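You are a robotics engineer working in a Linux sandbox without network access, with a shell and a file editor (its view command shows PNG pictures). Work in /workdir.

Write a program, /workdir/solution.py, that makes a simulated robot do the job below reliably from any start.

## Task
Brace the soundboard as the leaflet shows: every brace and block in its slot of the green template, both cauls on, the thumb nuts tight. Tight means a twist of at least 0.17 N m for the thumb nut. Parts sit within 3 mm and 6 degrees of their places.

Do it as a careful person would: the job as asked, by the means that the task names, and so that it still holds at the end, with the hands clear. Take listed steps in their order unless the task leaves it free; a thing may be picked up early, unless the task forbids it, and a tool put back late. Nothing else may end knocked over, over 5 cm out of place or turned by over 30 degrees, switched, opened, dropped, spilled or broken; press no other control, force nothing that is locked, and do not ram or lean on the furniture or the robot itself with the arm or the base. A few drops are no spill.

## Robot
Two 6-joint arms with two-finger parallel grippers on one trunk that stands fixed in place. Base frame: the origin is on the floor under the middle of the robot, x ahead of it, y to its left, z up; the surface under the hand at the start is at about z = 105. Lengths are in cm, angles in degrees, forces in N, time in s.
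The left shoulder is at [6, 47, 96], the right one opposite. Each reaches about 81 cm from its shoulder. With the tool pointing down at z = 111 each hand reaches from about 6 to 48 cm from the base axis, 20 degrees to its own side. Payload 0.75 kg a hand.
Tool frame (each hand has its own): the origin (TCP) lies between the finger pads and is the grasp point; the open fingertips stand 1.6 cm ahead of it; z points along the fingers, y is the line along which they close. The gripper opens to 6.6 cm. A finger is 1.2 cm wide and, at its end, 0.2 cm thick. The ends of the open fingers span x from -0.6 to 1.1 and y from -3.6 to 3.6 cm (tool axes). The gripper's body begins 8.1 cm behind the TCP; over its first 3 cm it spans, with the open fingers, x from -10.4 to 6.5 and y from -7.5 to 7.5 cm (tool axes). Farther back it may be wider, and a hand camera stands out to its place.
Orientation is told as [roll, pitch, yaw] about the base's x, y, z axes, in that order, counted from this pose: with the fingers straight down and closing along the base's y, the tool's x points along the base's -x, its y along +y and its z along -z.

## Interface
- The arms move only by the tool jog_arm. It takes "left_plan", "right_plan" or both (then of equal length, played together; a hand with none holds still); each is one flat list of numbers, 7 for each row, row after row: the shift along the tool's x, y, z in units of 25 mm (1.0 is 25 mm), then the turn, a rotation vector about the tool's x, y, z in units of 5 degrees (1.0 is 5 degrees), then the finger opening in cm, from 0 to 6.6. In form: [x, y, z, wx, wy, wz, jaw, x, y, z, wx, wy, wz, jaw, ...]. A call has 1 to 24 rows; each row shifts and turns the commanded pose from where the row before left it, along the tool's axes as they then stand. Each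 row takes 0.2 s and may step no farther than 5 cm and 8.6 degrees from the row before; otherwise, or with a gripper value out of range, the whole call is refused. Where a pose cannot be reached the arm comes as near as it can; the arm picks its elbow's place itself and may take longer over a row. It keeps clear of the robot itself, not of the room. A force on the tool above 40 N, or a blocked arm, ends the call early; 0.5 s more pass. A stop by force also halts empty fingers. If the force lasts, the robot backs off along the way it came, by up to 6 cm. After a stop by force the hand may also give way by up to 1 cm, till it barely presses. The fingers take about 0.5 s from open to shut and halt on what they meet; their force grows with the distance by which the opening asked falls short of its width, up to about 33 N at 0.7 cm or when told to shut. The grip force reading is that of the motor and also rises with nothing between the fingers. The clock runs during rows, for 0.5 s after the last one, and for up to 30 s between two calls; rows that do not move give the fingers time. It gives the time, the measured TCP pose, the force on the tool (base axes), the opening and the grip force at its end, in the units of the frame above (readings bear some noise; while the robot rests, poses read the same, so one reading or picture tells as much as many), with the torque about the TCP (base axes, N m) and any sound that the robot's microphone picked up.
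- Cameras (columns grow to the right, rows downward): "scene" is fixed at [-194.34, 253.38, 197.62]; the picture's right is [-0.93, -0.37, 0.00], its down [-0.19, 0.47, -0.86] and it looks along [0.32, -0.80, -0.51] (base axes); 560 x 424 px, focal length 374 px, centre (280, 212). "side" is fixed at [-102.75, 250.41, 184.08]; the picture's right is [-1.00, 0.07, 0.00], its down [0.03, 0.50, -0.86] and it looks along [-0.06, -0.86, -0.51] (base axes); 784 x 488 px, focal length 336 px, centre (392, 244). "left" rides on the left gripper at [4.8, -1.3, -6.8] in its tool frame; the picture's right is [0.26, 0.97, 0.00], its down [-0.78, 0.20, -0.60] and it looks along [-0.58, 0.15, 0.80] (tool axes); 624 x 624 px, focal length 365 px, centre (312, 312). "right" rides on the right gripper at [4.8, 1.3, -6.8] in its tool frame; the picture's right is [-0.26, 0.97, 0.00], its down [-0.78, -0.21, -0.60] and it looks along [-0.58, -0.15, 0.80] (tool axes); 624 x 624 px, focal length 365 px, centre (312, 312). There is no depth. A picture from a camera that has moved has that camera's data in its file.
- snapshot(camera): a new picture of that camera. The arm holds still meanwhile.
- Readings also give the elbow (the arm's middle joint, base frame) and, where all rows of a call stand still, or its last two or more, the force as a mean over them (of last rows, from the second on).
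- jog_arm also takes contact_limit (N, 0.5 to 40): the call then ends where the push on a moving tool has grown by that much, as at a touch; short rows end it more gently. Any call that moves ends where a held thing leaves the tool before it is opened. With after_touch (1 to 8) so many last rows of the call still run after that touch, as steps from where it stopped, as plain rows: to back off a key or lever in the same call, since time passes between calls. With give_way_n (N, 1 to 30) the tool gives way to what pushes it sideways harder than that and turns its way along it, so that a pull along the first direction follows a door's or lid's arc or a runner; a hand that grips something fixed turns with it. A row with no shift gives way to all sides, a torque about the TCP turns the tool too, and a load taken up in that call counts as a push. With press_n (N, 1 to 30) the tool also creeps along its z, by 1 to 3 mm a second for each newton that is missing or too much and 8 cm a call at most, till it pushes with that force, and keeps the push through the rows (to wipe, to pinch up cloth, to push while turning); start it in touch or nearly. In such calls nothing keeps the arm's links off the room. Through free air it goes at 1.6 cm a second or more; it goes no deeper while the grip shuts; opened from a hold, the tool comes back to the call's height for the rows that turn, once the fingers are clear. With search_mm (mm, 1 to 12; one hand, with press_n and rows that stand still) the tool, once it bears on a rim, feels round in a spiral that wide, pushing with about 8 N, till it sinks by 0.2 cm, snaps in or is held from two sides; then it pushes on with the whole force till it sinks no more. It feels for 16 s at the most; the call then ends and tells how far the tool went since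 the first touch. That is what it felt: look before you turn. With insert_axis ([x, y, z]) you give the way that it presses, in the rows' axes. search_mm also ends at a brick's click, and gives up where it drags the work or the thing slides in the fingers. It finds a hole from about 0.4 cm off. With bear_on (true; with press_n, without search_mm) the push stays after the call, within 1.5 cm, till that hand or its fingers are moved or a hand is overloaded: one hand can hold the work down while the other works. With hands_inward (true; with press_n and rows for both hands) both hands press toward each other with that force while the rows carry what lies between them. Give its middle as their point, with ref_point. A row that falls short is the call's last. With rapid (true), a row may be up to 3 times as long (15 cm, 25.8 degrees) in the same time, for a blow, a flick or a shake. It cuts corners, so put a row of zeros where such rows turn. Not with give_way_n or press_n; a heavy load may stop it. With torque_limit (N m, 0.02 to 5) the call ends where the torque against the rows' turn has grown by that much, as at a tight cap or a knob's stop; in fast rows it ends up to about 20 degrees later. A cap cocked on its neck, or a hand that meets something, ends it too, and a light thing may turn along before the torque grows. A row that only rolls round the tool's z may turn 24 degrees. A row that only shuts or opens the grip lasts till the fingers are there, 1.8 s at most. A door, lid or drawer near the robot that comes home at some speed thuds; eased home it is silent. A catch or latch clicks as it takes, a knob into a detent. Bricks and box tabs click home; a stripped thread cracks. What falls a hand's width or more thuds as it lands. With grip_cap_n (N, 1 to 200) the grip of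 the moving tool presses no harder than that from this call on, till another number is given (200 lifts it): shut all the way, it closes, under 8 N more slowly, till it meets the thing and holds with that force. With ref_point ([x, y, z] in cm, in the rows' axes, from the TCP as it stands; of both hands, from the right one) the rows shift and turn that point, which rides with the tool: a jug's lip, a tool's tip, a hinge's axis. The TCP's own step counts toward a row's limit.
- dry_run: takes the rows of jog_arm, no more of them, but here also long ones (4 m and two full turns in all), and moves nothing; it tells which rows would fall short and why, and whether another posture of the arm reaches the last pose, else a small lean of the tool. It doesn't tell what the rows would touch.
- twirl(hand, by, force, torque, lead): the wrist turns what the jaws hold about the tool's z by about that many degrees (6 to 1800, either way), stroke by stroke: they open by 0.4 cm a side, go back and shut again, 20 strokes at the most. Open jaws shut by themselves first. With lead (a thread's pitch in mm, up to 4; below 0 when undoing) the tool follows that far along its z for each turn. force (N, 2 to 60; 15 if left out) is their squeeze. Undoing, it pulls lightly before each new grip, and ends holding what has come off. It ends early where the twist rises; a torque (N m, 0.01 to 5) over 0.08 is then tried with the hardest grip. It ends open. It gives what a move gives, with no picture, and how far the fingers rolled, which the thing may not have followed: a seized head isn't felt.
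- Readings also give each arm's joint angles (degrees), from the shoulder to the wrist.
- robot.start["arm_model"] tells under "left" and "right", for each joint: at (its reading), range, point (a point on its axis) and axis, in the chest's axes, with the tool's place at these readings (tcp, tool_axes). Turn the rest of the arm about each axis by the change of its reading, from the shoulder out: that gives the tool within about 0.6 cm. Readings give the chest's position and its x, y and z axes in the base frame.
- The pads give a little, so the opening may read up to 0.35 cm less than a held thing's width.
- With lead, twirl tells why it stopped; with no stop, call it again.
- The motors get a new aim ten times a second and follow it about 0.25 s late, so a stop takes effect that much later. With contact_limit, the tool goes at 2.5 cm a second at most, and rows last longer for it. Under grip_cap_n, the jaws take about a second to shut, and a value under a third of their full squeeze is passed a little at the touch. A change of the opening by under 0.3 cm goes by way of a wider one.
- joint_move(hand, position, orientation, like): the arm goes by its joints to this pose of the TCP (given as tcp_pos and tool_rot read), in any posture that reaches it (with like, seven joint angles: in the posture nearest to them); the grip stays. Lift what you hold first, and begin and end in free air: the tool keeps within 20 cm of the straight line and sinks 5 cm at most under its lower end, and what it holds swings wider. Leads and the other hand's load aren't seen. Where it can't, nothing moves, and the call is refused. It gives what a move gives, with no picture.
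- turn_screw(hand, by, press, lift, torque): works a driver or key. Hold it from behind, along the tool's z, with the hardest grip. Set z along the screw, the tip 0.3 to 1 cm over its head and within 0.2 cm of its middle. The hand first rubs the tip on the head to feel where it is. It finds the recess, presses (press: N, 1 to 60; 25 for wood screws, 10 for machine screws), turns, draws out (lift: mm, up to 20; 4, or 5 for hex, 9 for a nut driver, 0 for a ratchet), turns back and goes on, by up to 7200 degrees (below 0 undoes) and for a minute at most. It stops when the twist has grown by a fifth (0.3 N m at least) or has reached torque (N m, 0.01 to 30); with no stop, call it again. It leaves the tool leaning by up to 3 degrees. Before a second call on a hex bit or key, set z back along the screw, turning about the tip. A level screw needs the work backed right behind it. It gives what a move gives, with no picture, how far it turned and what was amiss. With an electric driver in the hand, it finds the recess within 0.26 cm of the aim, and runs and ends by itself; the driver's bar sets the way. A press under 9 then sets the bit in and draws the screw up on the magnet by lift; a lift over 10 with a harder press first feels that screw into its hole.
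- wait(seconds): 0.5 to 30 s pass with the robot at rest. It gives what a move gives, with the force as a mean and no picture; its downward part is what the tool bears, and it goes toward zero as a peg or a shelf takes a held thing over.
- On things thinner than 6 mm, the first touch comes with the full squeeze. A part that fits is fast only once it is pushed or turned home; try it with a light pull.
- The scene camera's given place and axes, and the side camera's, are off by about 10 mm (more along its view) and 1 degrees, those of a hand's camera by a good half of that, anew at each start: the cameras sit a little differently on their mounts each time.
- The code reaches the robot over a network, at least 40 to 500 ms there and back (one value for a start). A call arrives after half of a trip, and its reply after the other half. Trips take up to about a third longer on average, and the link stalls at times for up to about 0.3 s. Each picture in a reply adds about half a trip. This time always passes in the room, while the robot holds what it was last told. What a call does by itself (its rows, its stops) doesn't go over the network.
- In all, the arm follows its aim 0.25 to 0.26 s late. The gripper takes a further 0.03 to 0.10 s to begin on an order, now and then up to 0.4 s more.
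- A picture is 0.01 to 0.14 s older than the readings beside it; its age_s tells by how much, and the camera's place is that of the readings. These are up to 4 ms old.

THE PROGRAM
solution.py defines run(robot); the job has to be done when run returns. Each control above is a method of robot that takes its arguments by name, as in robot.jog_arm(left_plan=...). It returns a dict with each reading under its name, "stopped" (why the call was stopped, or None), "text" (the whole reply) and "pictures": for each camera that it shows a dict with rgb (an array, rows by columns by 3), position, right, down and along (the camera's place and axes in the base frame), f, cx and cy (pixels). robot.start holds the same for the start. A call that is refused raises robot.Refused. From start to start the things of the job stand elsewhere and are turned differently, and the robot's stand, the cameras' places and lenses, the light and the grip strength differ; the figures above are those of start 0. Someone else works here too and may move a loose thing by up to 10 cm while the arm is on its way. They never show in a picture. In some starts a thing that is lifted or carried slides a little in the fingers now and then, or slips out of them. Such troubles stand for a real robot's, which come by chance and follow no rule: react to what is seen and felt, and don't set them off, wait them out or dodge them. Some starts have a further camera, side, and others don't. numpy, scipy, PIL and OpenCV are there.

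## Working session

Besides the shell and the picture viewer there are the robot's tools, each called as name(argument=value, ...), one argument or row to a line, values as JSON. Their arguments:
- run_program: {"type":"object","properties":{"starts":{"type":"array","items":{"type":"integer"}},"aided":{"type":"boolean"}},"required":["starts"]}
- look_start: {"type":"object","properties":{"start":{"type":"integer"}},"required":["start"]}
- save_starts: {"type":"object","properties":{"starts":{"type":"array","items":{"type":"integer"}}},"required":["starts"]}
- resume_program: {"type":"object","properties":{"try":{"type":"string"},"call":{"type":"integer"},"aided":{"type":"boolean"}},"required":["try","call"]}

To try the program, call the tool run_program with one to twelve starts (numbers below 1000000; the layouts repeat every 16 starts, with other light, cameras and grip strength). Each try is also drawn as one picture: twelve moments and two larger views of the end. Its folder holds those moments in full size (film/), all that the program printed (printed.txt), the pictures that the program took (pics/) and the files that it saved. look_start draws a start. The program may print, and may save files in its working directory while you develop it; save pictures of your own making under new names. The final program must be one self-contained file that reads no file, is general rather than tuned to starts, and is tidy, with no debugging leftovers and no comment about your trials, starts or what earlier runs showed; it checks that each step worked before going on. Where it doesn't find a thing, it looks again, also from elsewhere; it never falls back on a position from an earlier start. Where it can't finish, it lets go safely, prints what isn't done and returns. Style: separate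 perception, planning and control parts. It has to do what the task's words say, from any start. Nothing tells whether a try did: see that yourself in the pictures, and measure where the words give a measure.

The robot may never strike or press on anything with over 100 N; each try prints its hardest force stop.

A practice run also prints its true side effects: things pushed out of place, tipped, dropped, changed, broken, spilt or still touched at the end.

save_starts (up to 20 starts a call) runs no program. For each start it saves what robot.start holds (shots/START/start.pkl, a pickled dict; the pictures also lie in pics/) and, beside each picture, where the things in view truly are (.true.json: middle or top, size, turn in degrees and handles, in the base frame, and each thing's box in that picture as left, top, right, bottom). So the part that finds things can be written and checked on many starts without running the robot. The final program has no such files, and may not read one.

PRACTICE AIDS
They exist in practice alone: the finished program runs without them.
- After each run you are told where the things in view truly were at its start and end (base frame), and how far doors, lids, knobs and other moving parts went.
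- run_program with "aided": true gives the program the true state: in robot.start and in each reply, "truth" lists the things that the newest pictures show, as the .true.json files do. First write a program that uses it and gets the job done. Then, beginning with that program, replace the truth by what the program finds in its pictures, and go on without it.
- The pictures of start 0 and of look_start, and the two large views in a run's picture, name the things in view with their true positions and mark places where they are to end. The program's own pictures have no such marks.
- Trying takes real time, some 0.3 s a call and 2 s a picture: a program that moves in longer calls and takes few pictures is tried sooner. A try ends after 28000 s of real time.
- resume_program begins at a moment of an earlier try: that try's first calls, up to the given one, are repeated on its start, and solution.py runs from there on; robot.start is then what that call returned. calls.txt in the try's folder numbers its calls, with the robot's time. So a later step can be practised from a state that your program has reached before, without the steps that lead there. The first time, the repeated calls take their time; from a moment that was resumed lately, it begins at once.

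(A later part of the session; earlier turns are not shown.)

```bash
cd /workdir && cat src/c_parts.py src/d_scene.py
```

```text
# --- The parts ---------------------------------------------------------------------------------

FLAT = (0, 1, 5)
CAUL_HOLE_RADIUS, NUT_HOLE_RADIUS = 0.4, 0.32
NOTCH_HALF = 0.48
BEVEL = 0.1     # by so much the wooden parts' top edges show lower than their tops


@dataclass(eq=False)
class Part:
    kind: Kind
    pose: np.ndarray
    distance: float = np.inf        # from how far its pose was measured
    notch_votes: float = 0.0        # above zero where the notch is seen on the side that the pose says
    slot: int = None                # the number of the place that it has been put in
    tight: bool = False

    @property
    def placed(self):
        return self.slot is not None

    @property
    def on_bench(self):
        return self.pose[2, 3] < BOARD_Z - 0.5

    @property
    def solid(self):
        return self.kind.solid.moved(self.pose)

    @property
    def centre(self):
        return carry(self.pose, (0, 0, self.kind.size[2] / 2))


def part_lines(kind):
    """A part's edges: both ends, the normals of the faces that meet there, and the rise of the face above a foot edge."""
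    length, width, height = kind.size
    lines = []

    def circle(x, radius, z):
        spokes = np.array([(np.cos(a), np.sin(a), 0) for a in np.linspace(0, 2 * np.pi, 33 if radius > 1 else 17)])
        for a, b in zip(spokes, spokes[1:]):
            face = UP if z == height else unit(a + b)
            lines.append(((x, 0, z) + radius * a, (x, 0, z) + radius * b, face, face, height - z))

    if kind.family == "nut":
        circle(0, 1.16, height)
        circle(0, 1.22, 0.55)
        circle(0, NUT_HOLE_RADIUS, height)
        return [np.array(x, float) for x in zip(*lines)]
    profile = np.array(kind.profile) - (0, BEVEL)
    for s in (1, -1):
        y, side, end = s * width / 2, (0, s, 0), (s, 0, 0)
        for (x0, z0), (x1, z1) in zip(profile, profile[1:]):
            lines.append(((x0, y, z0), (x1, y, z1), unit(np.array([z0 - z1, 0, x1 - x0])), side, 0))
        x, z = s * length / 2, profile[0, 1]
        lines.append(((x, -width / 2, z), (x, width / 2, z), UP, end, 0))
        lines.append(((-length / 2, y, 0), (length / 2, y, 0), side, side, z))
        lines.append(((x, -width / 2, 0), (x, width / 2, 0), end, end, z))
        if kind.family == "block":
            lines += [((x, t * width / 2, 0), (x, t * width / 2, z), end, (0, t, 0), 0) for t in (1, -1)]
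        if kind.family == "caul":
            circle(s * STUDS[1][0], CAUL_HOLE_RADIUS, height)
    return [np.array(x, float) for x in zip(*lines)]


PART_LINES = {kind: part_lines(kind) for kind in KINDS}


def part_edges(view, kind, at, solids=(), reach=2.0, sunk=False):
    """Points (in the part's frame) on the edges that the view shows, their normals in the picture, and their lines."""
    a, b, first, second, rise = PART_LINES[kind]
    sight = unit(carry(inverse(at), view.camera[:3, 3]) - (a + b) / 2)
    facing = np.maximum((sight * first).sum(axis=1), (sight * second).sum(axis=1)) > 0.05
    size = np.linalg.norm(b - a, axis=1)
    counts = np.where(size < 0.6, 1, np.maximum(size / 0.25, 5).astype(int)) * facing
    line = np.repeat(np.arange(len(a)), counts)
    share = np.concatenate([0.06 + 0.88 * (np.arange(n) + 0.5) / max(n, 1) for n in counts])
    points = a[line] + share[:, None] * (b - a)[line]
    world = carry(at, points)
    pixels = view.project(world)
    along = view.project(carry(at, points + 0.01 * (b - a)[line])) - pixels
    normals = unit(np.c_[-along[:, 1], along[:, 0]])
    face = np.abs(((view.project(world + rise[line, None] * at[:3, 2]) - pixels) * normals).sum(axis=1))
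    use = ((rise[line] == 0) | (face > 2 * reach + 2)) & (np.linalg.norm(along, axis=1) > 0.004)
    if sunk:
        use &= points[:, 2] > TEMPLATE_Z - FLOOR_Z + 0.1
    if kind.notch:
        use &= np.abs(np.abs(points[:, 0]) - kind.notch) > NOTCH_HALF + 0.2
    use[use] = view.sees(world[use], solids)
    return points[use], normals[use], line[use]


@dataclass
class Fit:
    """A part's pose as fitted to pictures, its standard errors (own axes) and the share of its edges that were found."""
    pose: np.ndarray
    errors: np.ndarray
    agreement: float


def stepped(at, freedoms, values):
    step = np.zeros(np.shape(values)[:-1] + (6,))
    step[..., list(freedoms)] = values
    return nudged(at, step)


def fit_part(kind, guess, views, solids=(), freedoms=FLAT, spread=(0.5, 0.5, 0.5, 5, 5, 5), reaches=(4, 2.5, 2), sunk=False):
    """Moves a part that is already within a few pixels onto the edges in the pictures."""
    prior = prior_of(np.array(spread)[list(freedoms)])
    values = np.zeros(len(freedoms))
    for reach in reaches:
        now = stepped(guess, freedoms, values)
        matches, tried = [], 0
        for view in views:
            points, normals, _ = part_edges(view, kind, now, solids, reach, sunk)
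            if len(points):
                found, strength = find_steps(view.colours, view.project(carry(now, points)), normals, reach)
                matches.append((view, *(x[strength > 5] for x in (points, normals, found))))
                tried += len(points)
        if sum(len(m[1]) for m in matches) < 8:
            return None

        def misfit(x):
            at = stepped(guess, freedoms, x)
            return np.concatenate([((v.project(carry(at, p)) - f) * n).sum(axis=1) for v, p, n, f in matches])

        values, information, left = robust_fit(misfit, values, max(0.6, reach / 4), prior, 3)
    errors = np.zeros(6)
    errors[list(freedoms)] = np.sqrt(np.diag(np.linalg.inv(information / 4 + prior)))
    return Fit(stepped(guess, freedoms, values), errors, (np.abs(left) < 1.2).sum() / tried)


def search_part(kind, guess, view, freedoms, extents, solids=(), sunk=False):
    """The pose, within so much of the guess, whose edges the picture shows most clearly."""
    grid = np.array(list(itertools.product(np.linspace(-1, 1, 9), repeat=len(freedoms))))
    for shrink, blur in ((1.0, 2.5), (0.3, 1.2)):
        points, normals, _ = part_edges(view, kind, guess, solids, 2.0, sunk)
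        if len(points) < 8:
            break
        poses = stepped(guess, freedoms, grid * extents * shrink)
        columns, rows = np.moveaxis(np.clip(view.project(carry_all(poses, points)), 0, view.size - 1).astype(int), -1, 0)
        down, right = np.gradient(cv2.GaussianBlur(view.colours, (0, 0), blur), axis=(0, 1))
        strength = blur * np.linalg.norm(right[rows, columns] * normals[:, :1] + down[rows, columns] * normals[:, 1:], axis=-1)
        score = np.tanh(strength * (view.near_finger[rows, columns] == 0) / 14).mean(axis=1)
        guess = poses[(score * (1 - 0.03 * shrink * (grid ** 2).sum(axis=1))).argmax()]
    return guess


def notch_vote(view, kind, at, solids=()):
    """How much more clearly the notch shows on the side that the pose says than on the other."""
    eye = carry(inverse(at), view.camera[:3, 3])
    contrast = []
    for x in (kind.notch, -kind.notch):
        along = x + np.arange(-2.0, 2.01, 0.1)
        if kind is LOWER_CROSS:
            points = np.c_[along, np.zeros(len(along)), np.full(len(along), kind.size[2])]
        else:
            points = np.c_[along, np.full(len(along), np.sign(eye[1]) * kind.size[1] / 2), np.full(len(along), 0.45)]
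            sight = eye - points[len(points) // 2]
            if abs(sight[1]) * view.focal / (sight @ sight) < 1.5:
                return 0.0
        if not view.sees(carry(at, points), solids).all():
            return 0.0
        colours = np.log(sample(view.colours, view.project(carry(at, points))) + 10)
        inner = np.abs(along - x) < 0.75
        spread = np.linalg.norm(colours - np.median(colours[~inner], axis=0), axis=1)
        contrast.append(np.percentile(spread[inner], 75) - np.percentile(spread[~inner], 60))
    return float(np.clip((contrast[0] - contrast[1]) / 0.2, -1, 1))


def tints(view):
    """Red and blue against green, and the brightness, as logarithms."""
    r, g, b = (np.log(c + 4) for c in view.channels(0.8))
    return np.dstack([r - g, b - g, g])


def bench_samples(view):
    """The tints of pixels that may be the bench."""
    t = tints(view)[::6, ::6].reshape(-1, 3)
    return t[(t[:, 0] > 0.05) & (t[:, 1] < -0.28) & (t[:, 2] > 3.8)]


def bench_tint(samples):
    """The commonest of the tints."""
    centre = np.median(samples, axis=0)
    for width in (0.15, 0.08, 0.05):
        centre = np.median(samples[np.abs(samples[:, 1] - centre[1]) < width], axis=0)
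    return centre


class Colouring:
    """A picture sorted by colour, measured against the bench's."""

    def __init__(self, view, bench, solids):
        red, blue, light = np.moveaxis(tints(view) - bench, 2, 0)
        self.view, self.blue, self.light = view, blue, light
        self.hidden = view.finger_mask(0.2)
        for solid in solids:
            self.hidden |= view.silhouette(solid)
        self.bare = (np.abs(blue) < 0.09) & (np.abs(red) < 0.12) & (light > -0.9) & ~self.hidden
        level = np.median(light[self.bare]) if self.bare.any() else 0.0
        self.light -= level
        on_bench = np.zeros(red.shape, np.uint8)
        area = cv2.morphologyEx(self.bare.astype(np.uint8), cv2.MORPH_OPEN, np.ones((7, 7)))
        if area.any():
            cv2.fillConvexPoly(on_bench, cv2.convexHull(cv2.findNonZero(area)), 1)
        wood = ((blue > 0.1) | (self.light < -0.85)) & (red > np.where(self.light > 0.2, -0.45, -0.25))
        self.covered = self.hidden.copy()
        self.hidden |= cv2.erode(on_bench, np.ones((7, 7))) == 0
        self.red = cv2.morphologyEx((wood & (red > 0.045) & (self.light > -1.0) | (red > 0.13)).astype(np.uint8),
                                    cv2.MORPH_OPEN, np.ones((5, 5))) > 0
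        rest = ((wood | (blue < -0.12)) & ~(cv2.dilate(self.red.astype(np.uint8), np.ones((5, 5))) > 0)).astype(np.uint8)
        inland = cv2.erode(on_bench, np.ones((41, 41))) > 0
        broad = cv2.morphologyEx(cv2.morphologyEx(rest, cv2.MORPH_CLOSE, np.ones((3, 3))) & ~self.hidden, cv2.MORPH_OPEN, np.ones((9, 9)))
        self.rest = np.where(inland, rest, broad) > 0

    def blobs(self):
        """Each patch that may be a part, whether it has the blocks' red, and whether all of its length shows."""
        for mask, red in ((self.red, True), (self.rest, False)):
            cover = (self.covered | (self.red & (not red))).astype(np.uint8)
            cover = cv2.dilate(cover, np.ones((9, 9)), borderValue=1)
            mask = cv2.morphologyEx((mask & ~self.hidden).astype(np.uint8), cv2.MORPH_OPEN, np.ones((3, 3)))
            count, labels, stats, _ = cv2.connectedComponentsWithStats(cv2.morphologyEx(mask, cv2.MORPH_CLOSE, np.ones((3, 3))))
            for n in range(1, count):
                if 60 < stats[n, cv2.CC_STAT_AREA] < 90000:
                    pixels = np.argwhere(labels == n)
                    spread = pixels - pixels.mean(axis=0)
                    along = spread @ np.linalg.eigh(spread.T @ spread)[1][:, 1]
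                    cut = cover[tuple(pixels.T)] > 0
                    at_end = (along < along.min() + 5) | (along > along.max() - 5) | red
                    yield labels == n, red, (cut & at_end).sum() < 3 + 0.02 * len(pixels) * red and cut.mean() < 0.3


def blob_guesses(colouring, blob, red, floor):
    """The kinds and poses that a patch's size and colour allow."""
    view = colouring.view
    pixels = cv2.findNonZero(blob.astype(np.uint8))[:, 0] + 0.5

    def footprint(height):
        (x, y), (a, b), yaw = cv2.minAreaRect(view.on_plane(pixels, floor + height)[:, :2].astype(np.float32))
        return x, y, max(a, b), min(a, b), yaw + (90 if b > a else 0)

    if red:
        x, y, length, _, _ = footprint(3.0)
        if 3.5 < length < 22:
            return [(kind, flat_pose(x, y, floor, yaw)) for kind in (NECK_BLOCK, TAIL_BLOCK) for yaw in range(0, 180, 30)]
        return []
    x, y, length, width, yaw = footprint(0.7)
    bright = np.percentile(colouring.light[blob], 85) > 0.12
    brassy = (colouring.blue[blob] < -0.12).mean()
    kinds = [k for k in KINDS if k.family == ("brace" if bright else "caul") and -1.2 < length - k.size[0] < 2.5 and brassy < 0.2]
    if 2 < width and length < 6 and (bright or brassy > 0.2):
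        kinds.append(NUT)
    return [(kind, flat_pose(x, y, floor, yaw)) for kind in kinds]


def fit_blob(colouring, blob, kind, guess):
    """Lays a part's outline on a patch's. Gives the pose and the share of their areas that they have in common."""
    view = colouring.view
    image = cv2.GaussianBlur(blob.astype(np.float32) * 100, (0, 0), 1.2)
    scale = view.focal / np.linalg.norm(guess[:3, 3] - view.camera[:3, 3])
    values = np.zeros(3)
    for reach in (1.2, 0.8, 0.5, 0.3) if kind.family == "block" else (0.7, 0.35):
        now = stepped(guess, FLAT, values)
        points, normals = outline_points(view, kind.solid.moved(now).corners, 4)
        pixels = view.project(points)
        found, strength = find_steps(image, pixels, normals, max(2.0, reach * scale))
        use = (strength > 8) & (sample(colouring.hidden.view(np.uint8), found + 3 * normals) == 0)
        if use.sum() < 6:
            return guess, 0.0
        points, normals, found = carry(inverse(now), points[use]), normals[use], found[use]
        values = robust_fit(lambda x: ((view.project(carry(stepped(guess, FLAT, x), points)) - found) * normals).sum(axis=1),
                            values, max(1.0, reach * scale / 2), prior_of(2, 2, 40), 2)[0]
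    at = stepped(guess, FLAT, values)
    shown = view.silhouette(kind.solid.moved(at)) & ~colouring.hidden
    return at, (shown & blob).sum() / (shown | blob).sum()


def spot_parts(colouring, floor=TABLE_Z):
    """The loose parts that a picture shows from end to end."""
    view, parts = colouring.view, []
    for blob, red, whole in colouring.blobs():
        guesses = blob_guesses(colouring, blob, red, floor) if whole else []
        tries = [(*fit_blob(colouring, blob, kind, guess), kind) for kind, guess in guesses]
        at, overlap, kind = max(tries, key=lambda t: t[1], default=(None, 0, None))
        if overlap > 0.68:
            fit = fit_part(kind, at, [view])
            if fit and fit.agreement > 0.58:
                vote = notch_vote(view, kind, fit.pose) if kind.notch else 0.0
                parts.append(Part(kind, fit.pose, np.linalg.norm(at[:3, 3] - view.camera[:3, 3]), vote))
    return parts


# --- What is where ---------------------------------------------------------------------------------

HALF_TURN = flat_pose(0, 0, 0, 180)
LEAFLET_X = 17.8
TEMPLATE_RIM = np.c_[template_outline()[0], np.zeros(len(template_outline()[0]))]
STRAY_RING = cylinder(11, 0, 1, facets=12).corners[::2]
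GRID, GRID_ORIGIN, GRID_SHAPE = 0.2, np.array([0.0, -90.0]), (600, 900)


def grid_cells(points):
    """Row and column of points in the maps of the bench."""
    cells = ((points[..., :2] - GRID_ORIGIN) / GRID).astype(int)
    return np.clip(cells[..., 0], 0, GRID_SHAPE[0] - 1), np.clip(cells[..., 1], 0, GRID_SHAPE[1] - 1)


def paint(grid, points, value):
    """Sets the cells within the hull of the points."""
    corners = np.round(((points[:, 1::-1] - GRID_ORIGIN[::-1]) / GRID - 0.5) * 8).astype(np.int32)
    cv2.fillConvexPoly(grid, cv2.convexHull(corners), float(value), shift=3)


def grown(grid, margin):
    return cv2.dilate(grid, cv2.getStructuringElement(cv2.MORPH_ELLIPSE, (2 * round(margin / GRID) + 1,) * 2))


class Scene:
    """All that the pictures have shown so far."""

    def __init__(self):
        self.calibration = Calibration()
        self.home, self.at_home = None, True
        self.counts = dict.fromkeys(itertools.product(SIDES, ("board", "fingers")), 0)
        self.parts = []
        self.tint_samples = {side: np.zeros((0, 3)) for side in SIDES}
        self.bare = np.zeros(GRID_SHAPE, np.uint8)

    @property
    def board(self):
        return self.calibration.board()

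    def locate(self, view):
        view.locate(self.calibration.camera(view.side, view.joints), self.calibration.mount(view.side))

    def solids(self, without=None):
        return [p.solid for p in self.parts if p is not without]

    def studs(self):
        return [s.moved(self.board) for s in STUD_SOLIDS]

    def learn_fingers(self, view):
        sighting = sight_fingers(view, self.calibration.mount(view.side), not self.counts[view.side, "fingers"])
        if sighting:
            self.counts[view.side, "fingers"] += 1
            self.calibration.add(sighting)
            self.locate(view)
        return bool(sighting)

    def learn_board(self, view, solids=()):
        """Uses the template's edges, where the picture shows them, to refine the calibration."""
        calibration = self.calibration
        if self.home is None:
            guess = spot_board(view)
            if guess is None:
                return False
            calibration.board_guess = guess
        prior = calibration.camera_prior(view.side, view.joints)
        rough = np.sqrt(np.diag(np.linalg.inv(prior))).max() > 0.5
        filled = [p.slot for p in self.parts if p.slot is not None]
        sighting = sight_board(view, self.board, self.solids() + list(solids), filled, prior, rough)
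        say('  board', sighting and f6(difference(inverse(self.board) @ view.camera, sighting.camera)), 'rough' * int(rough))
        if sighting:
            self.counts[view.side, "board"] += 1
            before = self.board
            calibration.add(sighting)
            self.board_moved(before)
            self.locate(view)
        return bool(sighting)

    def board_moved(self, before):
        """Takes along what lies on the board."""
        self.home = self.board if self.home is None or self.at_home else self.home
        for part in self.parts:
            if part.pose[2, 3] > BOARD_Z - 0.5:
                part.pose = self.board @ inverse(before) @ part.pose

    def loosen_board(self, shift, angle, guess=None):
        before, self.at_home = self.board, False
        self.calibration.loosen_board(shift, angle, guess)
        self.board_moved(before)

    def learn_tint(self, view):
        self.tint_samples[view.side] = np.vstack([self.tint_samples[view.side], bench_samples(view)[::3]])

    def colouring(self, view):
        return Colouring(view, bench_tint(self.tint_samples[view.side]), [BOARD_SOLID.moved(self.board)])

    def learn_parts(self, view):
        """Notes the loose parts in a picture, and forgets those that are gone. Gives the ones seen."""
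        colouring = self.colouring(view)
        self.mark_bare(view, colouring.bare)
        for part in [p for p in self.parts if p.on_bench]:
            area = view.silhouette(part.solid) & ~colouring.hidden
            if view.sees(part.solid.corners).mean() > 0.4 and area.sum() > 60 and colouring.bare[area].mean() > 0.8:
                self.parts.remove(part)
        return [self.merge(found) for found in spot_parts(colouring) if found.distance < 62]

    def track(self, view, part):
        """Refines the pose of a part that is known to a few millimetres. Tells whether the picture shows it there."""
        kind, others = part.kind, self.solids(part)
        span = min(6.0, np.degrees(0.8 / kind.size[0]))
        freedoms = FLAT[:2] if kind is NUT else FLAT
        found = search_part(kind, part.pose, view, freedoms, (0.4, 0.4, span)[:len(freedoms)], others)
        fit = fit_part(kind, found, [view], others, freedoms, (0.15, 0.3, 0, 0, 0, span))
        say('  track', fit and (f6(difference(part.pose, fit.pose)[[0, 1, 5]]), f6(fit.errors[[0, 1, 5]]), '%.2f' % fit.agreement))
        if not fit or fit.agreement < 0.45:
            return False
        step = difference(part.pose, fit.pose)
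        step[0] /= 1 + (fit.errors[0] / 0.05) ** 2
        part.pose = nudged(part.pose, step)
        return True

    def misfit_in_place(self, views, part):
        """How far from home the pictures show a placed part's worst end; infinite where they don't show it well."""
        kind, length, sunk = part.kind, part.kind.size[0], part.slot < len(SLOTS)
        others = self.solids(part) + self.studs() * (kind is not NUT)
        swing, play = np.degrees(1 / length), 0.04 if kind.family != "caul" else 0.08
        found = search_part(kind, part.pose, views[0], (0, 2, 4), (0.2, 0.5, 0.4 * swing), others, sunk)
        fit = fit_part(kind, found, views, others, range(6), (0.15, play, 0.3, 0.7, 0.6 * swing, 2 * play * swing), sunk=sunk)
        if not fit:
            return np.inf
        step = np.abs(difference(part.pose, fit.pose))
        rise, doubt = (x[2] + x[4] / swing / 2 for x in (step, fit.errors))
        say('  inplace', len(views), f6(difference(part.pose, fit.pose)), 'rise %.2f doubt %.2f a %.2f' % (rise, doubt, fit.agreement))
        return max(rise, step[:2].max() - 0.15) if fit.agreement > 0.55 and doubt < 0.3 else np.inf

    def merge(self, found):
        for part in [p for p in self.parts if p.on_bench]:
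            if np.linalg.norm(part.centre - found.centre) > 1.4:
                continue
            same = part.kind is found.kind
            if same:
                if part.pose[:3, 0] @ found.pose[:3, 0] < 0:
                    found.pose, found.notch_votes = found.pose @ HALF_TURN, -found.notch_votes
                part.notch_votes += found.notch_votes
            if found.distance < max(part.distance, 30):
                part.kind, part.pose, part.distance = found.kind, found.pose, found.distance
                part.notch_votes = part.notch_votes if same else found.notch_votes
            return part
        self.parts = [p for p in self.parts if p.solid.clearance(carry(found.pose, PART_SKIN[found.kind])).min() > -0.2] + [found]
        return found

    def mark_bare(self, view, bare):
        rows, columns = np.mgrid[2:GRID_SHAPE[0]:5, 2:GRID_SHAPE[1]:5]
        ground = np.dstack([GRID_ORIGIN[0] + GRID * (rows + 0.5), GRID_ORIGIN[1] + GRID * (columns + 0.5), rows * 0 + TABLE_Z])
        pixels = view.project(ground)
        seen = view.in_frame(pixels) & (np.linalg.norm(ground - view.camera[:3, 3], axis=2) < 65)
        seen &= sample(cv2.erode(bare.astype(np.uint8), np.ones((5, 5))), pixels) > 0
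        self.bare |= cv2.resize(seen.astype(np.uint8), GRID_SHAPE[::-1], interpolation=cv2.INTER_NEAREST)

    def bench_limits(self):
        """The least and greatest x and y of the bench, in the frame that the board had at first."""
        cells = np.argwhere(cv2.erode(self.bare, np.ones((11, 11)))[::5, ::5])
        if len(cells) < 500:
            return np.array([-20.0, -60.0]), np.array([36.0, 60.0])
        points = carry(inverse(self.home), np.c_[GRID_ORIGIN + 5 * GRID * cells, np.zeros(len(cells))])[:, :2]
        return np.percentile(points, 0.2, axis=0) - 1, np.percentile(points, 99.8, axis=0) + 1

    def unexplained(self):
        """Patches of the bench that no picture has shown as bare and that no known thing covers, the largest first."""
        low, high = self.bench_limits()
        unknown = np.zeros(GRID_SHAPE, np.float32)
        paint(unknown, carry(self.home, box((low[0] + 2, high[0] - 3), (low[1] + 2, high[1] - 2), (0, 1)).corners), 1)
        unknown = (unknown > 0) & (self.bare == 0) & (self.relief().wide < TABLE_Z + 0.1)
        unknown = cv2.morphologyEx(unknown.astype(np.uint8), cv2.MORPH_OPEN, np.ones((5, 5)))
        count, labels = cv2.connectedComponents(unknown)
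        patches = sorted((np.argwhere(labels == n) for n in range(1, count)), key=len, reverse=True)
        return [np.c_[GRID_ORIGIN + GRID * cells, np.full(len(cells), TABLE_Z)] for cells in patches]

    def missing(self):
        """The kinds of which fewer are known than the job needs."""
        return [kind for kind in KINDS if sum(p.kind is kind for p in self.parts) < kind.count]

    def surplus(self):
        """The loose parts of kinds of which too many are known, those seen least well first."""
        parts = [p for p in self.parts if p.on_bench and sum(q.kind is p.kind for q in self.parts) > p.kind.count]
        return sorted(parts, key=lambda p: -p.distance)

    def relief(self, without=None):
        """The height of everything on and round the bench."""
        low, high = self.bench_limits()
        fixed = [(box((-60, 60), (low[1] - 40, low[1] - 1), (0, 1)).corners, 106),
                 (box((-60, 60), (high[1] + 12, high[1] + 40), (0, 1)).corners, 106),
                 (box((high[0] + 1, 70), (-99, 99), (0, 1)).corners, 200)]
        fixed += [(box((LEAFLET_X + 0.3 * (z - TABLE_Z), 38), (-22, 21), (0, 1)).corners, z + 1) for z in range(80, 107)]
        tops = [(carry(self.home, corners), z) for corners, z in fixed]
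        tops += [(carry(self.board, BOARD_SOLID.corners), BOARD_Z), (carry(self.board, TEMPLATE_RIM), TEMPLATE_Z)]
        tops += [(s.corners, s.corners[:, 2].max()) for s in self.solids(without) + self.studs()]
        heights, strays = np.full((2, *GRID_SHAPE), TABLE_Z, np.float32)
        for corners, z in sorted(tops, key=lambda top: top[1]):
            paint(heights, corners, z)
        for part in sorted((p for p in self.parts if p is not without and p.on_bench), key=lambda p: p.kind.size[2]):
            paint(strays, (part.solid.corners[:, None] + STRAY_RING).reshape(-1, 3), part.solid.corners[:, 2].max())
        return Relief(heights, strays)


class Relief:
    """A height map, widened by three margins and also by how far loose things may have been moved."""

    def __init__(self, heights, strays):
        self.close, self.snug, self.wide = (grown(heights, margin) for margin in (0.2, 0.6, 1.2))
        self.roomy = np.maximum(self.wide, strays)

    def headroom(self, points, level):
        """The least height of a set of points (..., n, 3) above one of the maps."""
        return (points[..., 2] - level[grid_cells(points)]).min(axis=-1)
```

```bash
cd /workdir && sed -n 195,340p src/a_geometry.py; sed -n 1,95p src/b_vision.py
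```

```text
    bend = np.arccos(np.clip((distance ** 2 - upper ** 2 - FOREARM ** 2) / (2 * upper * FOREARM), -1, 1))
    lean = (np.arctan2(np.hypot(wrist[..., 0], wrist[..., 1]), wrist[..., 2])
            - np.arctan2(FOREARM * np.sin(bend), upper + FOREARM * np.cos(bend)))
    heading = np.arctan2(wrist[..., 1], wrist[..., 0])
    fore = rot(2, np.degrees(heading)) @ rot(1, np.degrees(lean + bend) - 90)
    m = np.swapaxes(fore, -1, -2) @ t[..., :3, :3] @ FLANGE.T
    q = [-s * heading, lean - crook, bend + crook, -s * np.arctan2(m[..., 1, 0], -m[..., 2, 0]),
         np.arccos(np.clip(m[..., 0, 0], -1, 1)), -s * np.arctan2(m[..., 0, 1], m[..., 0, 2])]
    return np.degrees(np.stack(q, axis=-1)), upper + FOREARM - distance


def jacobian(side, q):
    """How the tool moves (shift, turn; its own axes) for one degree of each joint."""
    return difference(forward(side, q), forward(side, q + 0.01 * np.eye(6))).T / 0.01


def tool_pose(position, yaw=0.0, lean=0.0, roll=0.0):
    """Fingers down, then leaning outward along the yaw direction."""
    return pose(position, rot(2, yaw) @ rot(1, -np.asarray(lean)) @ rot(0, roll) @ TOOL_DOWN)


def camera_mount(side):
    s = SIGN[side]
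    axes = np.array([[0.2568 * s, 0.9665, 0], [-0.7749, 0.2060 * s, -0.5975], [-0.5776, 0.1532 * s, 0.8019]])
    return pose((4.775, -1.275 * s, -6.76), Rotation.from_matrix(axes.T).as_matrix())


FINGER_WEDGE = Solid([(0.805, 0, 1.6), (-0.175, 0, 1.6), (0.805, 0.177, 1.6), (-0.175, 0.177, 1.6),
                      (1.45, 0.5, -3.4), (-1.93, 0.5, -3.4), (1.83, 2.38, -3.4), (-1.93, 2.38, -3.4)])
FINGER_ROOT = Solid([(x, y, z) for y in (0.5, 3.0) for x, z in
                     ((1.8, -3.3), (3.0, -4.2), (3.6, -5.5), (3.6, -8.2), (-3.2, -8.2), (-1.95, -3.3))])


def finger_solids(gap, shape=FINGER_WEDGE):
    """Both fingers in the tool's axes."""
    return [shape.moved(pose((0, s * gap / 2, 0), np.diag([1.0, s, 1.0]))) for s in (1, -1)]


# --- The board and the parts ---------------------------------------------------------------

TABLE_Z, BOARD_Z, FLOOR_Z, TEMPLATE_Z = 80.0, 82.0, 82.35, 82.7
SLOT_DEPTH = TEMPLATE_Z - FLOOR_Z
COLLAR_Z, STUD_TOP_Z = 83.92, 86.5
STUDS = [(-13.8, -2.0), (13.8, -2.0), (-13.8, -14.2), (13.8, -14.2)]
SOUND_HOLE = (0.0, -9.0, 3.58)
OUTLINE_RADII = [20.28, 20.32, 20.40, 20.53, 20.68, 20.79, 20.81, 20.71, 20.45, 20.08, 19.57, 18.96, 18.23,
                 17.41, 16.53, 15.59, 14.63, 13.66, 12.80, 12.12, 11.65, 11.42, 11.41, 11.66, 12.27, 13.47,
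                 15.29, 17.15, 18.65, 19.77, 20.57, 21.08, 21.33, 21.42, 21.40, 21.34, 21.30]
SLOT_PLAY = (0.16, 0.10)


@dataclass(eq=False)
class Kind:
    """A kind of part. Its own frame lies in the middle of its foot, x along its length, towards its notch."""
    name: str
    family: str
    size: tuple
    count: int = 1
    notch: float = 0.0

    def __post_init__(self):
        length, width, height = self.size
        self.profile = [(-length / 2, height), (length / 2, height)]
        if self.family == "brace":
            flat = length / 2 - min(3.5, 0.22 * length)
            self.profile = [(-length / 2, 0.6 * height), (-flat, height), (flat, height), (length / 2, 0.6 * height)]
        section = self.profile + [(length / 2, 0), (-length / 2, 0)]
        self.solid = Solid([(x, y, z) for y in (-width / 2, width / 2) for x, z in section])
        if self.family == "nut":
            self.solid = Solid(np.vstack([cylinder(*c).corners for c in ((0.7, 0, height), (1.22, 0.55, 1.3), (1.15, 1, height))]))


LOWER_CROSS = Kind("lower cross brace", "brace", (27.5, 0.9, 1.6), notch=3.25)
UPPER_CROSS = Kind("upper cross brace", "brace", (25.5, 0.9, 1.6), notch=2.25)
SHOULDER_BAR = Kind("shoulder bar", "brace", (18.5, 0.9, 1.6))
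LONG_TONE_BAR = Kind("long tone bar", "brace", (15.0, 0.8, 1.3))
SHORT_TONE_BAR = Kind("short tone bar", "brace", (12.0, 0.8, 1.3))
FINGER_BRACE = Kind("finger brace", "brace", (6.2, 0.8, 1.3), 2)
SHORT_BRACE = Kind("short brace", "brace", (4.2, 0.8, 1.3), 4)
NECK_BLOCK = Kind("neck block", "block", (5.5, 3.0, 6.0))
TAIL_BLOCK = Kind("tail block", "block", (5.0, 1.8, 6.5))
CAUL = Kind("caul", "caul", (31.0, 2.2, 1.4), 2)
NUT = Kind("thumb nut", "nut", (2.5, 2.5, 1.4), 4)
KINDS = [LOWER_CROSS, UPPER_CROSS, SHOULDER_BAR, LONG_TONE_BAR, SHORT_TONE_BAR, FINGER_BRACE, SHORT_BRACE,
         NECK_BLOCK, TAIL_BLOCK, CAUL, NUT]
PART_SKIN = {kind: skin(kind.solid, 1.0) for kind in KINDS}

# The slots in the board's frame: kind, x, y and direction.
SLOTS = [(LOWER_CROSS, -2.298, 0.298, -45), (UPPER_CROSS, 1.591, -0.409, -135),
         (LONG_TONE_BAR, -1.39, 8.795, -21), (SHORT_TONE_BAR, 2.205, 12.29, -21), (SHOULDER_BAR, 0, -14.2, 0),
         (FINGER_BRACE, 6.364, -2, -45), (FINGER_BRACE, -6.364, -2, 45),
         (SHORT_BRACE, 9.19, 2.243, -45), (SHORT_BRACE, -9.19, 2.243, 45),
         (SHORT_BRACE, 5, -11, 90), (SHORT_BRACE, -5, -11, 90),
         (NECK_BLOCK, 0, -18.3, 0), (TAIL_BLOCK, 0, 17.9, 0)]

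# Every place that takes a part, in the leaflet's order: the slots, then the cauls, then the nuts.
PLACES = ([(kind, flat_pose(x, y, FLOOR_Z, yaw)) for kind, x, y, yaw in SLOTS]
          + [(CAUL, flat_pose(0, y, COLLAR_Z, 0)) for _, y in STUDS[::2]]
          + [(NUT, flat_pose(x, y, COLLAR_Z + CAUL.size[2], 0)) for x, y in STUDS])


def template_outline(step=1.5):
    """Points on the template's outer edge, and their outward normals."""
    radius = CubicSpline(np.linspace(0, 180, len(OUTLINE_RADII)), OUTLINE_RADII, bc_type="clamped")

    def at(a):
        return np.c_[np.sin(np.radians(a)), np.cos(np.radians(a))] * radius(np.abs(a))[:, None]

    a = np.arange(-180 + step / 2, 180, step)
    along = unit(at(a + 0.01) - at(a - 0.01))
    return at(a), np.c_[-along[:, 1], along[:, 0]]


def template_edges():
    """Points on every edge of the template, normals that point into the green, and slot numbers."""
    points, normals = template_outline()
    points, normals, owner = [points], [-normals], [np.full(len(points), -1)]
    for number, (kind, x, y, yaw) in enumerate(SLOTS):
        play = SLOT_PLAY[::-1] if kind.family == "block" else SLOT_PLAY
        half = (np.array(kind.size[:2]) + play) / 2
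        for axis, s in itertools.product((0, 1), (1, -1)):
            span = half[1 - axis] - 0.25
            local = np.zeros((max(3, int(span / 0.2)), 2))
            local[:, axis], local[:, 1 - axis] = s * half[axis], np.linspace(-span, span, len(local))
            world = local @ rot(2, yaw)[:2, :2].T + (x, y)
            world = world[np.linalg.norm(world - (0, -2), axis=1) > 1.2]
            points.append(world)
            normals.append(np.tile(s * rot(2, yaw)[:2, axis], (len(world), 1)))
            owner.append(np.full(len(world), number))
    return np.vstack(points), np.vstack(normals), np.concatenate(owner)


def on_green(points):
    """Which points, given in the board's frame, lie over the template and not over one of its openings."""
    flat = points[..., :2]
    bearing = np.degrees(np.abs(np.arctan2(flat[..., 0], flat[..., 1])))
    green = np.linalg.norm(flat, axis=-1) < np.interp(bearing, np.linspace(0, 180, len(OUTLINE_RADII)), OUTLINE_RADII)
    green &= np.linalg.norm(flat - SOUND_HOLE[:2], axis=-1) > SOUND_HOLE[2]
    for kind, x, y, yaw in SLOTS:
        green &= (np.abs((flat - (x, y)) @ rot(2, yaw)[:2, :2]) > np.array(kind.size[:2]) / 2 + 0.08).any(axis=-1)
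    return green


STUD_SOLIDS = [s for c in STUDS for s in (cylinder(0.75, BOARD_Z, COLLAR_Z, c, 8), cylinder(0.3, COLLAR_Z, STUD_TOP_Z, c, 8))]
BOARD_HALF, FOOT_X, FOOT_Y = 16.8, 13.6, 19.5
BOARD_SOLID = box((-BOARD_HALF, BOARD_HALF), (-23.0, 22.0), (TABLE_Z, BOARD_Z))


# ======================================================================================
# Perception: fitting known shapes to the edges in a picture
# ======================================================================================

class View:
    """One picture of a hand camera, with the arm's state when it was taken."""

    def __init__(self, side, picture, joints, gap):
        self.side, self.joints, self.gap = side, joints, gap
        self.rgb = np.asarray(picture["rgb"])
        self.colours = self.rgb.astype(np.float32)
        self.focal = picture["f"]
        self.centre = np.array([picture["cx"], picture["cy"]])
        self.size = np.array(self.rgb.shape[1::-1])
        self.camera = self.tool = self.near_finger = None
        self.fingers = []

    def locate(self, camera, mount):
        self.camera, self.tool = camera, camera @ inverse(mount)
        self.fingers = [s.moved(self.tool) for shape in (FINGER_WEDGE, FINGER_ROOT) for s in finger_solids(self.gap, shape)]
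        if self.near_finger is None:
            r, g, b = self.channels(1.0)
            black = (np.maximum(np.maximum(r, g), b) < 100) & (r < 1.25 * b + 8) & (g < 1.25 * r + 6)
            black = cv2.morphologyEx((black & self.finger_mask(0.4)).astype(np.uint8), cv2.MORPH_OPEN, np.ones((5, 5)))
            self.near_finger = cv2.dilate(black | self.finger_mask(-0.1, True), np.ones((9, 9)))

    def project(self, points, camera=None):
        camera = self.camera if camera is None else camera
        local = (points - camera[:3, 3]) @ camera[:3, :3]
        return self.centre + self.focal * local[..., :2] / np.maximum(local[..., 2:], 0.05)

    def rays(self, pixels, camera=None):
        camera = self.camera if camera is None else camera
        flat = (np.asarray(pixels) - self.centre) / self.focal
        return np.concatenate([flat, np.ones_like(flat[..., :1])], axis=-1) @ camera[:3, :3].T

    def on_plane(self, pixels, height, camera=None):
        camera = self.camera if camera is None else camera
        rays = self.rays(pixels, camera)
        return camera[:3, 3] + rays * (height - camera[2, 3]) / np.minimum(rays[..., 2:], -0.02)

    def in_frame(self, pixels, border=3):
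        return ((pixels > border) & (pixels < self.size - border)).all(axis=-1)

    def sees(self, points, solids=(), margin=0.12):
        """Which points are in the picture and hidden neither by the fingers nor by the solids."""
        pixels = self.project(points)
        seen = self.in_frame(pixels) & (sample(self.near_finger, pixels) == 0)
        for solid in solids:
            seen[seen] = ~solid.hides(self.camera[:3, 3], points[seen], margin)
        return seen

    def finger_mask(self, margin=0.15, tips_only=False, cell=4):
        columns, rows = np.meshgrid(*(np.arange(cell / 2, n, cell) for n in self.size))
        far = self.camera[:3, 3] + 15 * self.rays(np.c_[columns.ravel(), rows.ravel()])
        solids = self.fingers[:2] if tips_only else self.fingers
        hidden = np.any([s.hides(self.camera[:3, 3], far, margin) for s in solids], axis=0)
        return cv2.resize(hidden.reshape(rows.shape).astype(np.uint8), tuple(self.size), interpolation=cv2.INTER_NEAREST) > 0

    def channels(self, blur=0.0):
        return cv2.split(cv2.GaussianBlur(self.colours, (0, 0), blur) if blur else self.colours)

    def silhouette(self, solid):
        depth = (solid.corners - self.camera[:3, 3]) @ self.camera[:3, 2] - 1.0
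        ahead, behind = solid.corners[depth > 0], solid.corners[depth <= 0]
        share = depth[depth > 0, None] / (depth[depth > 0, None] - depth[depth <= 0])
        corners = np.vstack([ahead, *(ahead[:, None] + share[..., None] * (behind - ahead[:, None]))])
        mask = np.zeros(self.rgb.shape[:2], np.uint8)
        if len(corners):
            cv2.fillConvexPoly(mask, cv2.convexHull(np.round((self.project(corners) - 0.5) * 8).astype(np.int32)), 1, shift=3)
        return mask > 0

    def green(self):
        r, g, b = self.channels(1.0)
        return (g > 1.2 * r + 4) & (g > 0.92 * b)


def sample(image, pixels):
    if image.ndim == 3:
        return np.stack([sample(image[..., c], pixels) for c in range(3)], axis=-1)
    return map_coordinates(image, [pixels[..., 1] - 0.5, pixels[..., 0] - 0.5], order=1, mode="nearest")


def find_steps(image, pixels, normals, reach):
    """Along each normal, where the image falls (or its colour changes) most steeply, and by how much per pixel."""
    offsets = np.arange(-np.ceil(reach) - 1.5, np.ceil(reach) + 1.51, 0.5)
    profile = sample(image, pixels[:, None] + normals[:, None] * offsets[:, None])
    fall = profile[:, :-2] - profile[:, 2:]
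    fall = (fall[:, :-2] + 2 * fall[:, 1:-1] + fall[:, 2:]) / 4
    fall = np.linalg.norm(fall, axis=2) if image.ndim == 3 else fall
    offsets = offsets[2:-2]
    best = (fall * (1 - 0.3 * (offsets / (reach + 1)) ** 2))[:, 1:-1].argmax(axis=1) + 1
    a, b, c = (fall[np.arange(len(best)), best + k] for k in (-1, 0, 1))
```

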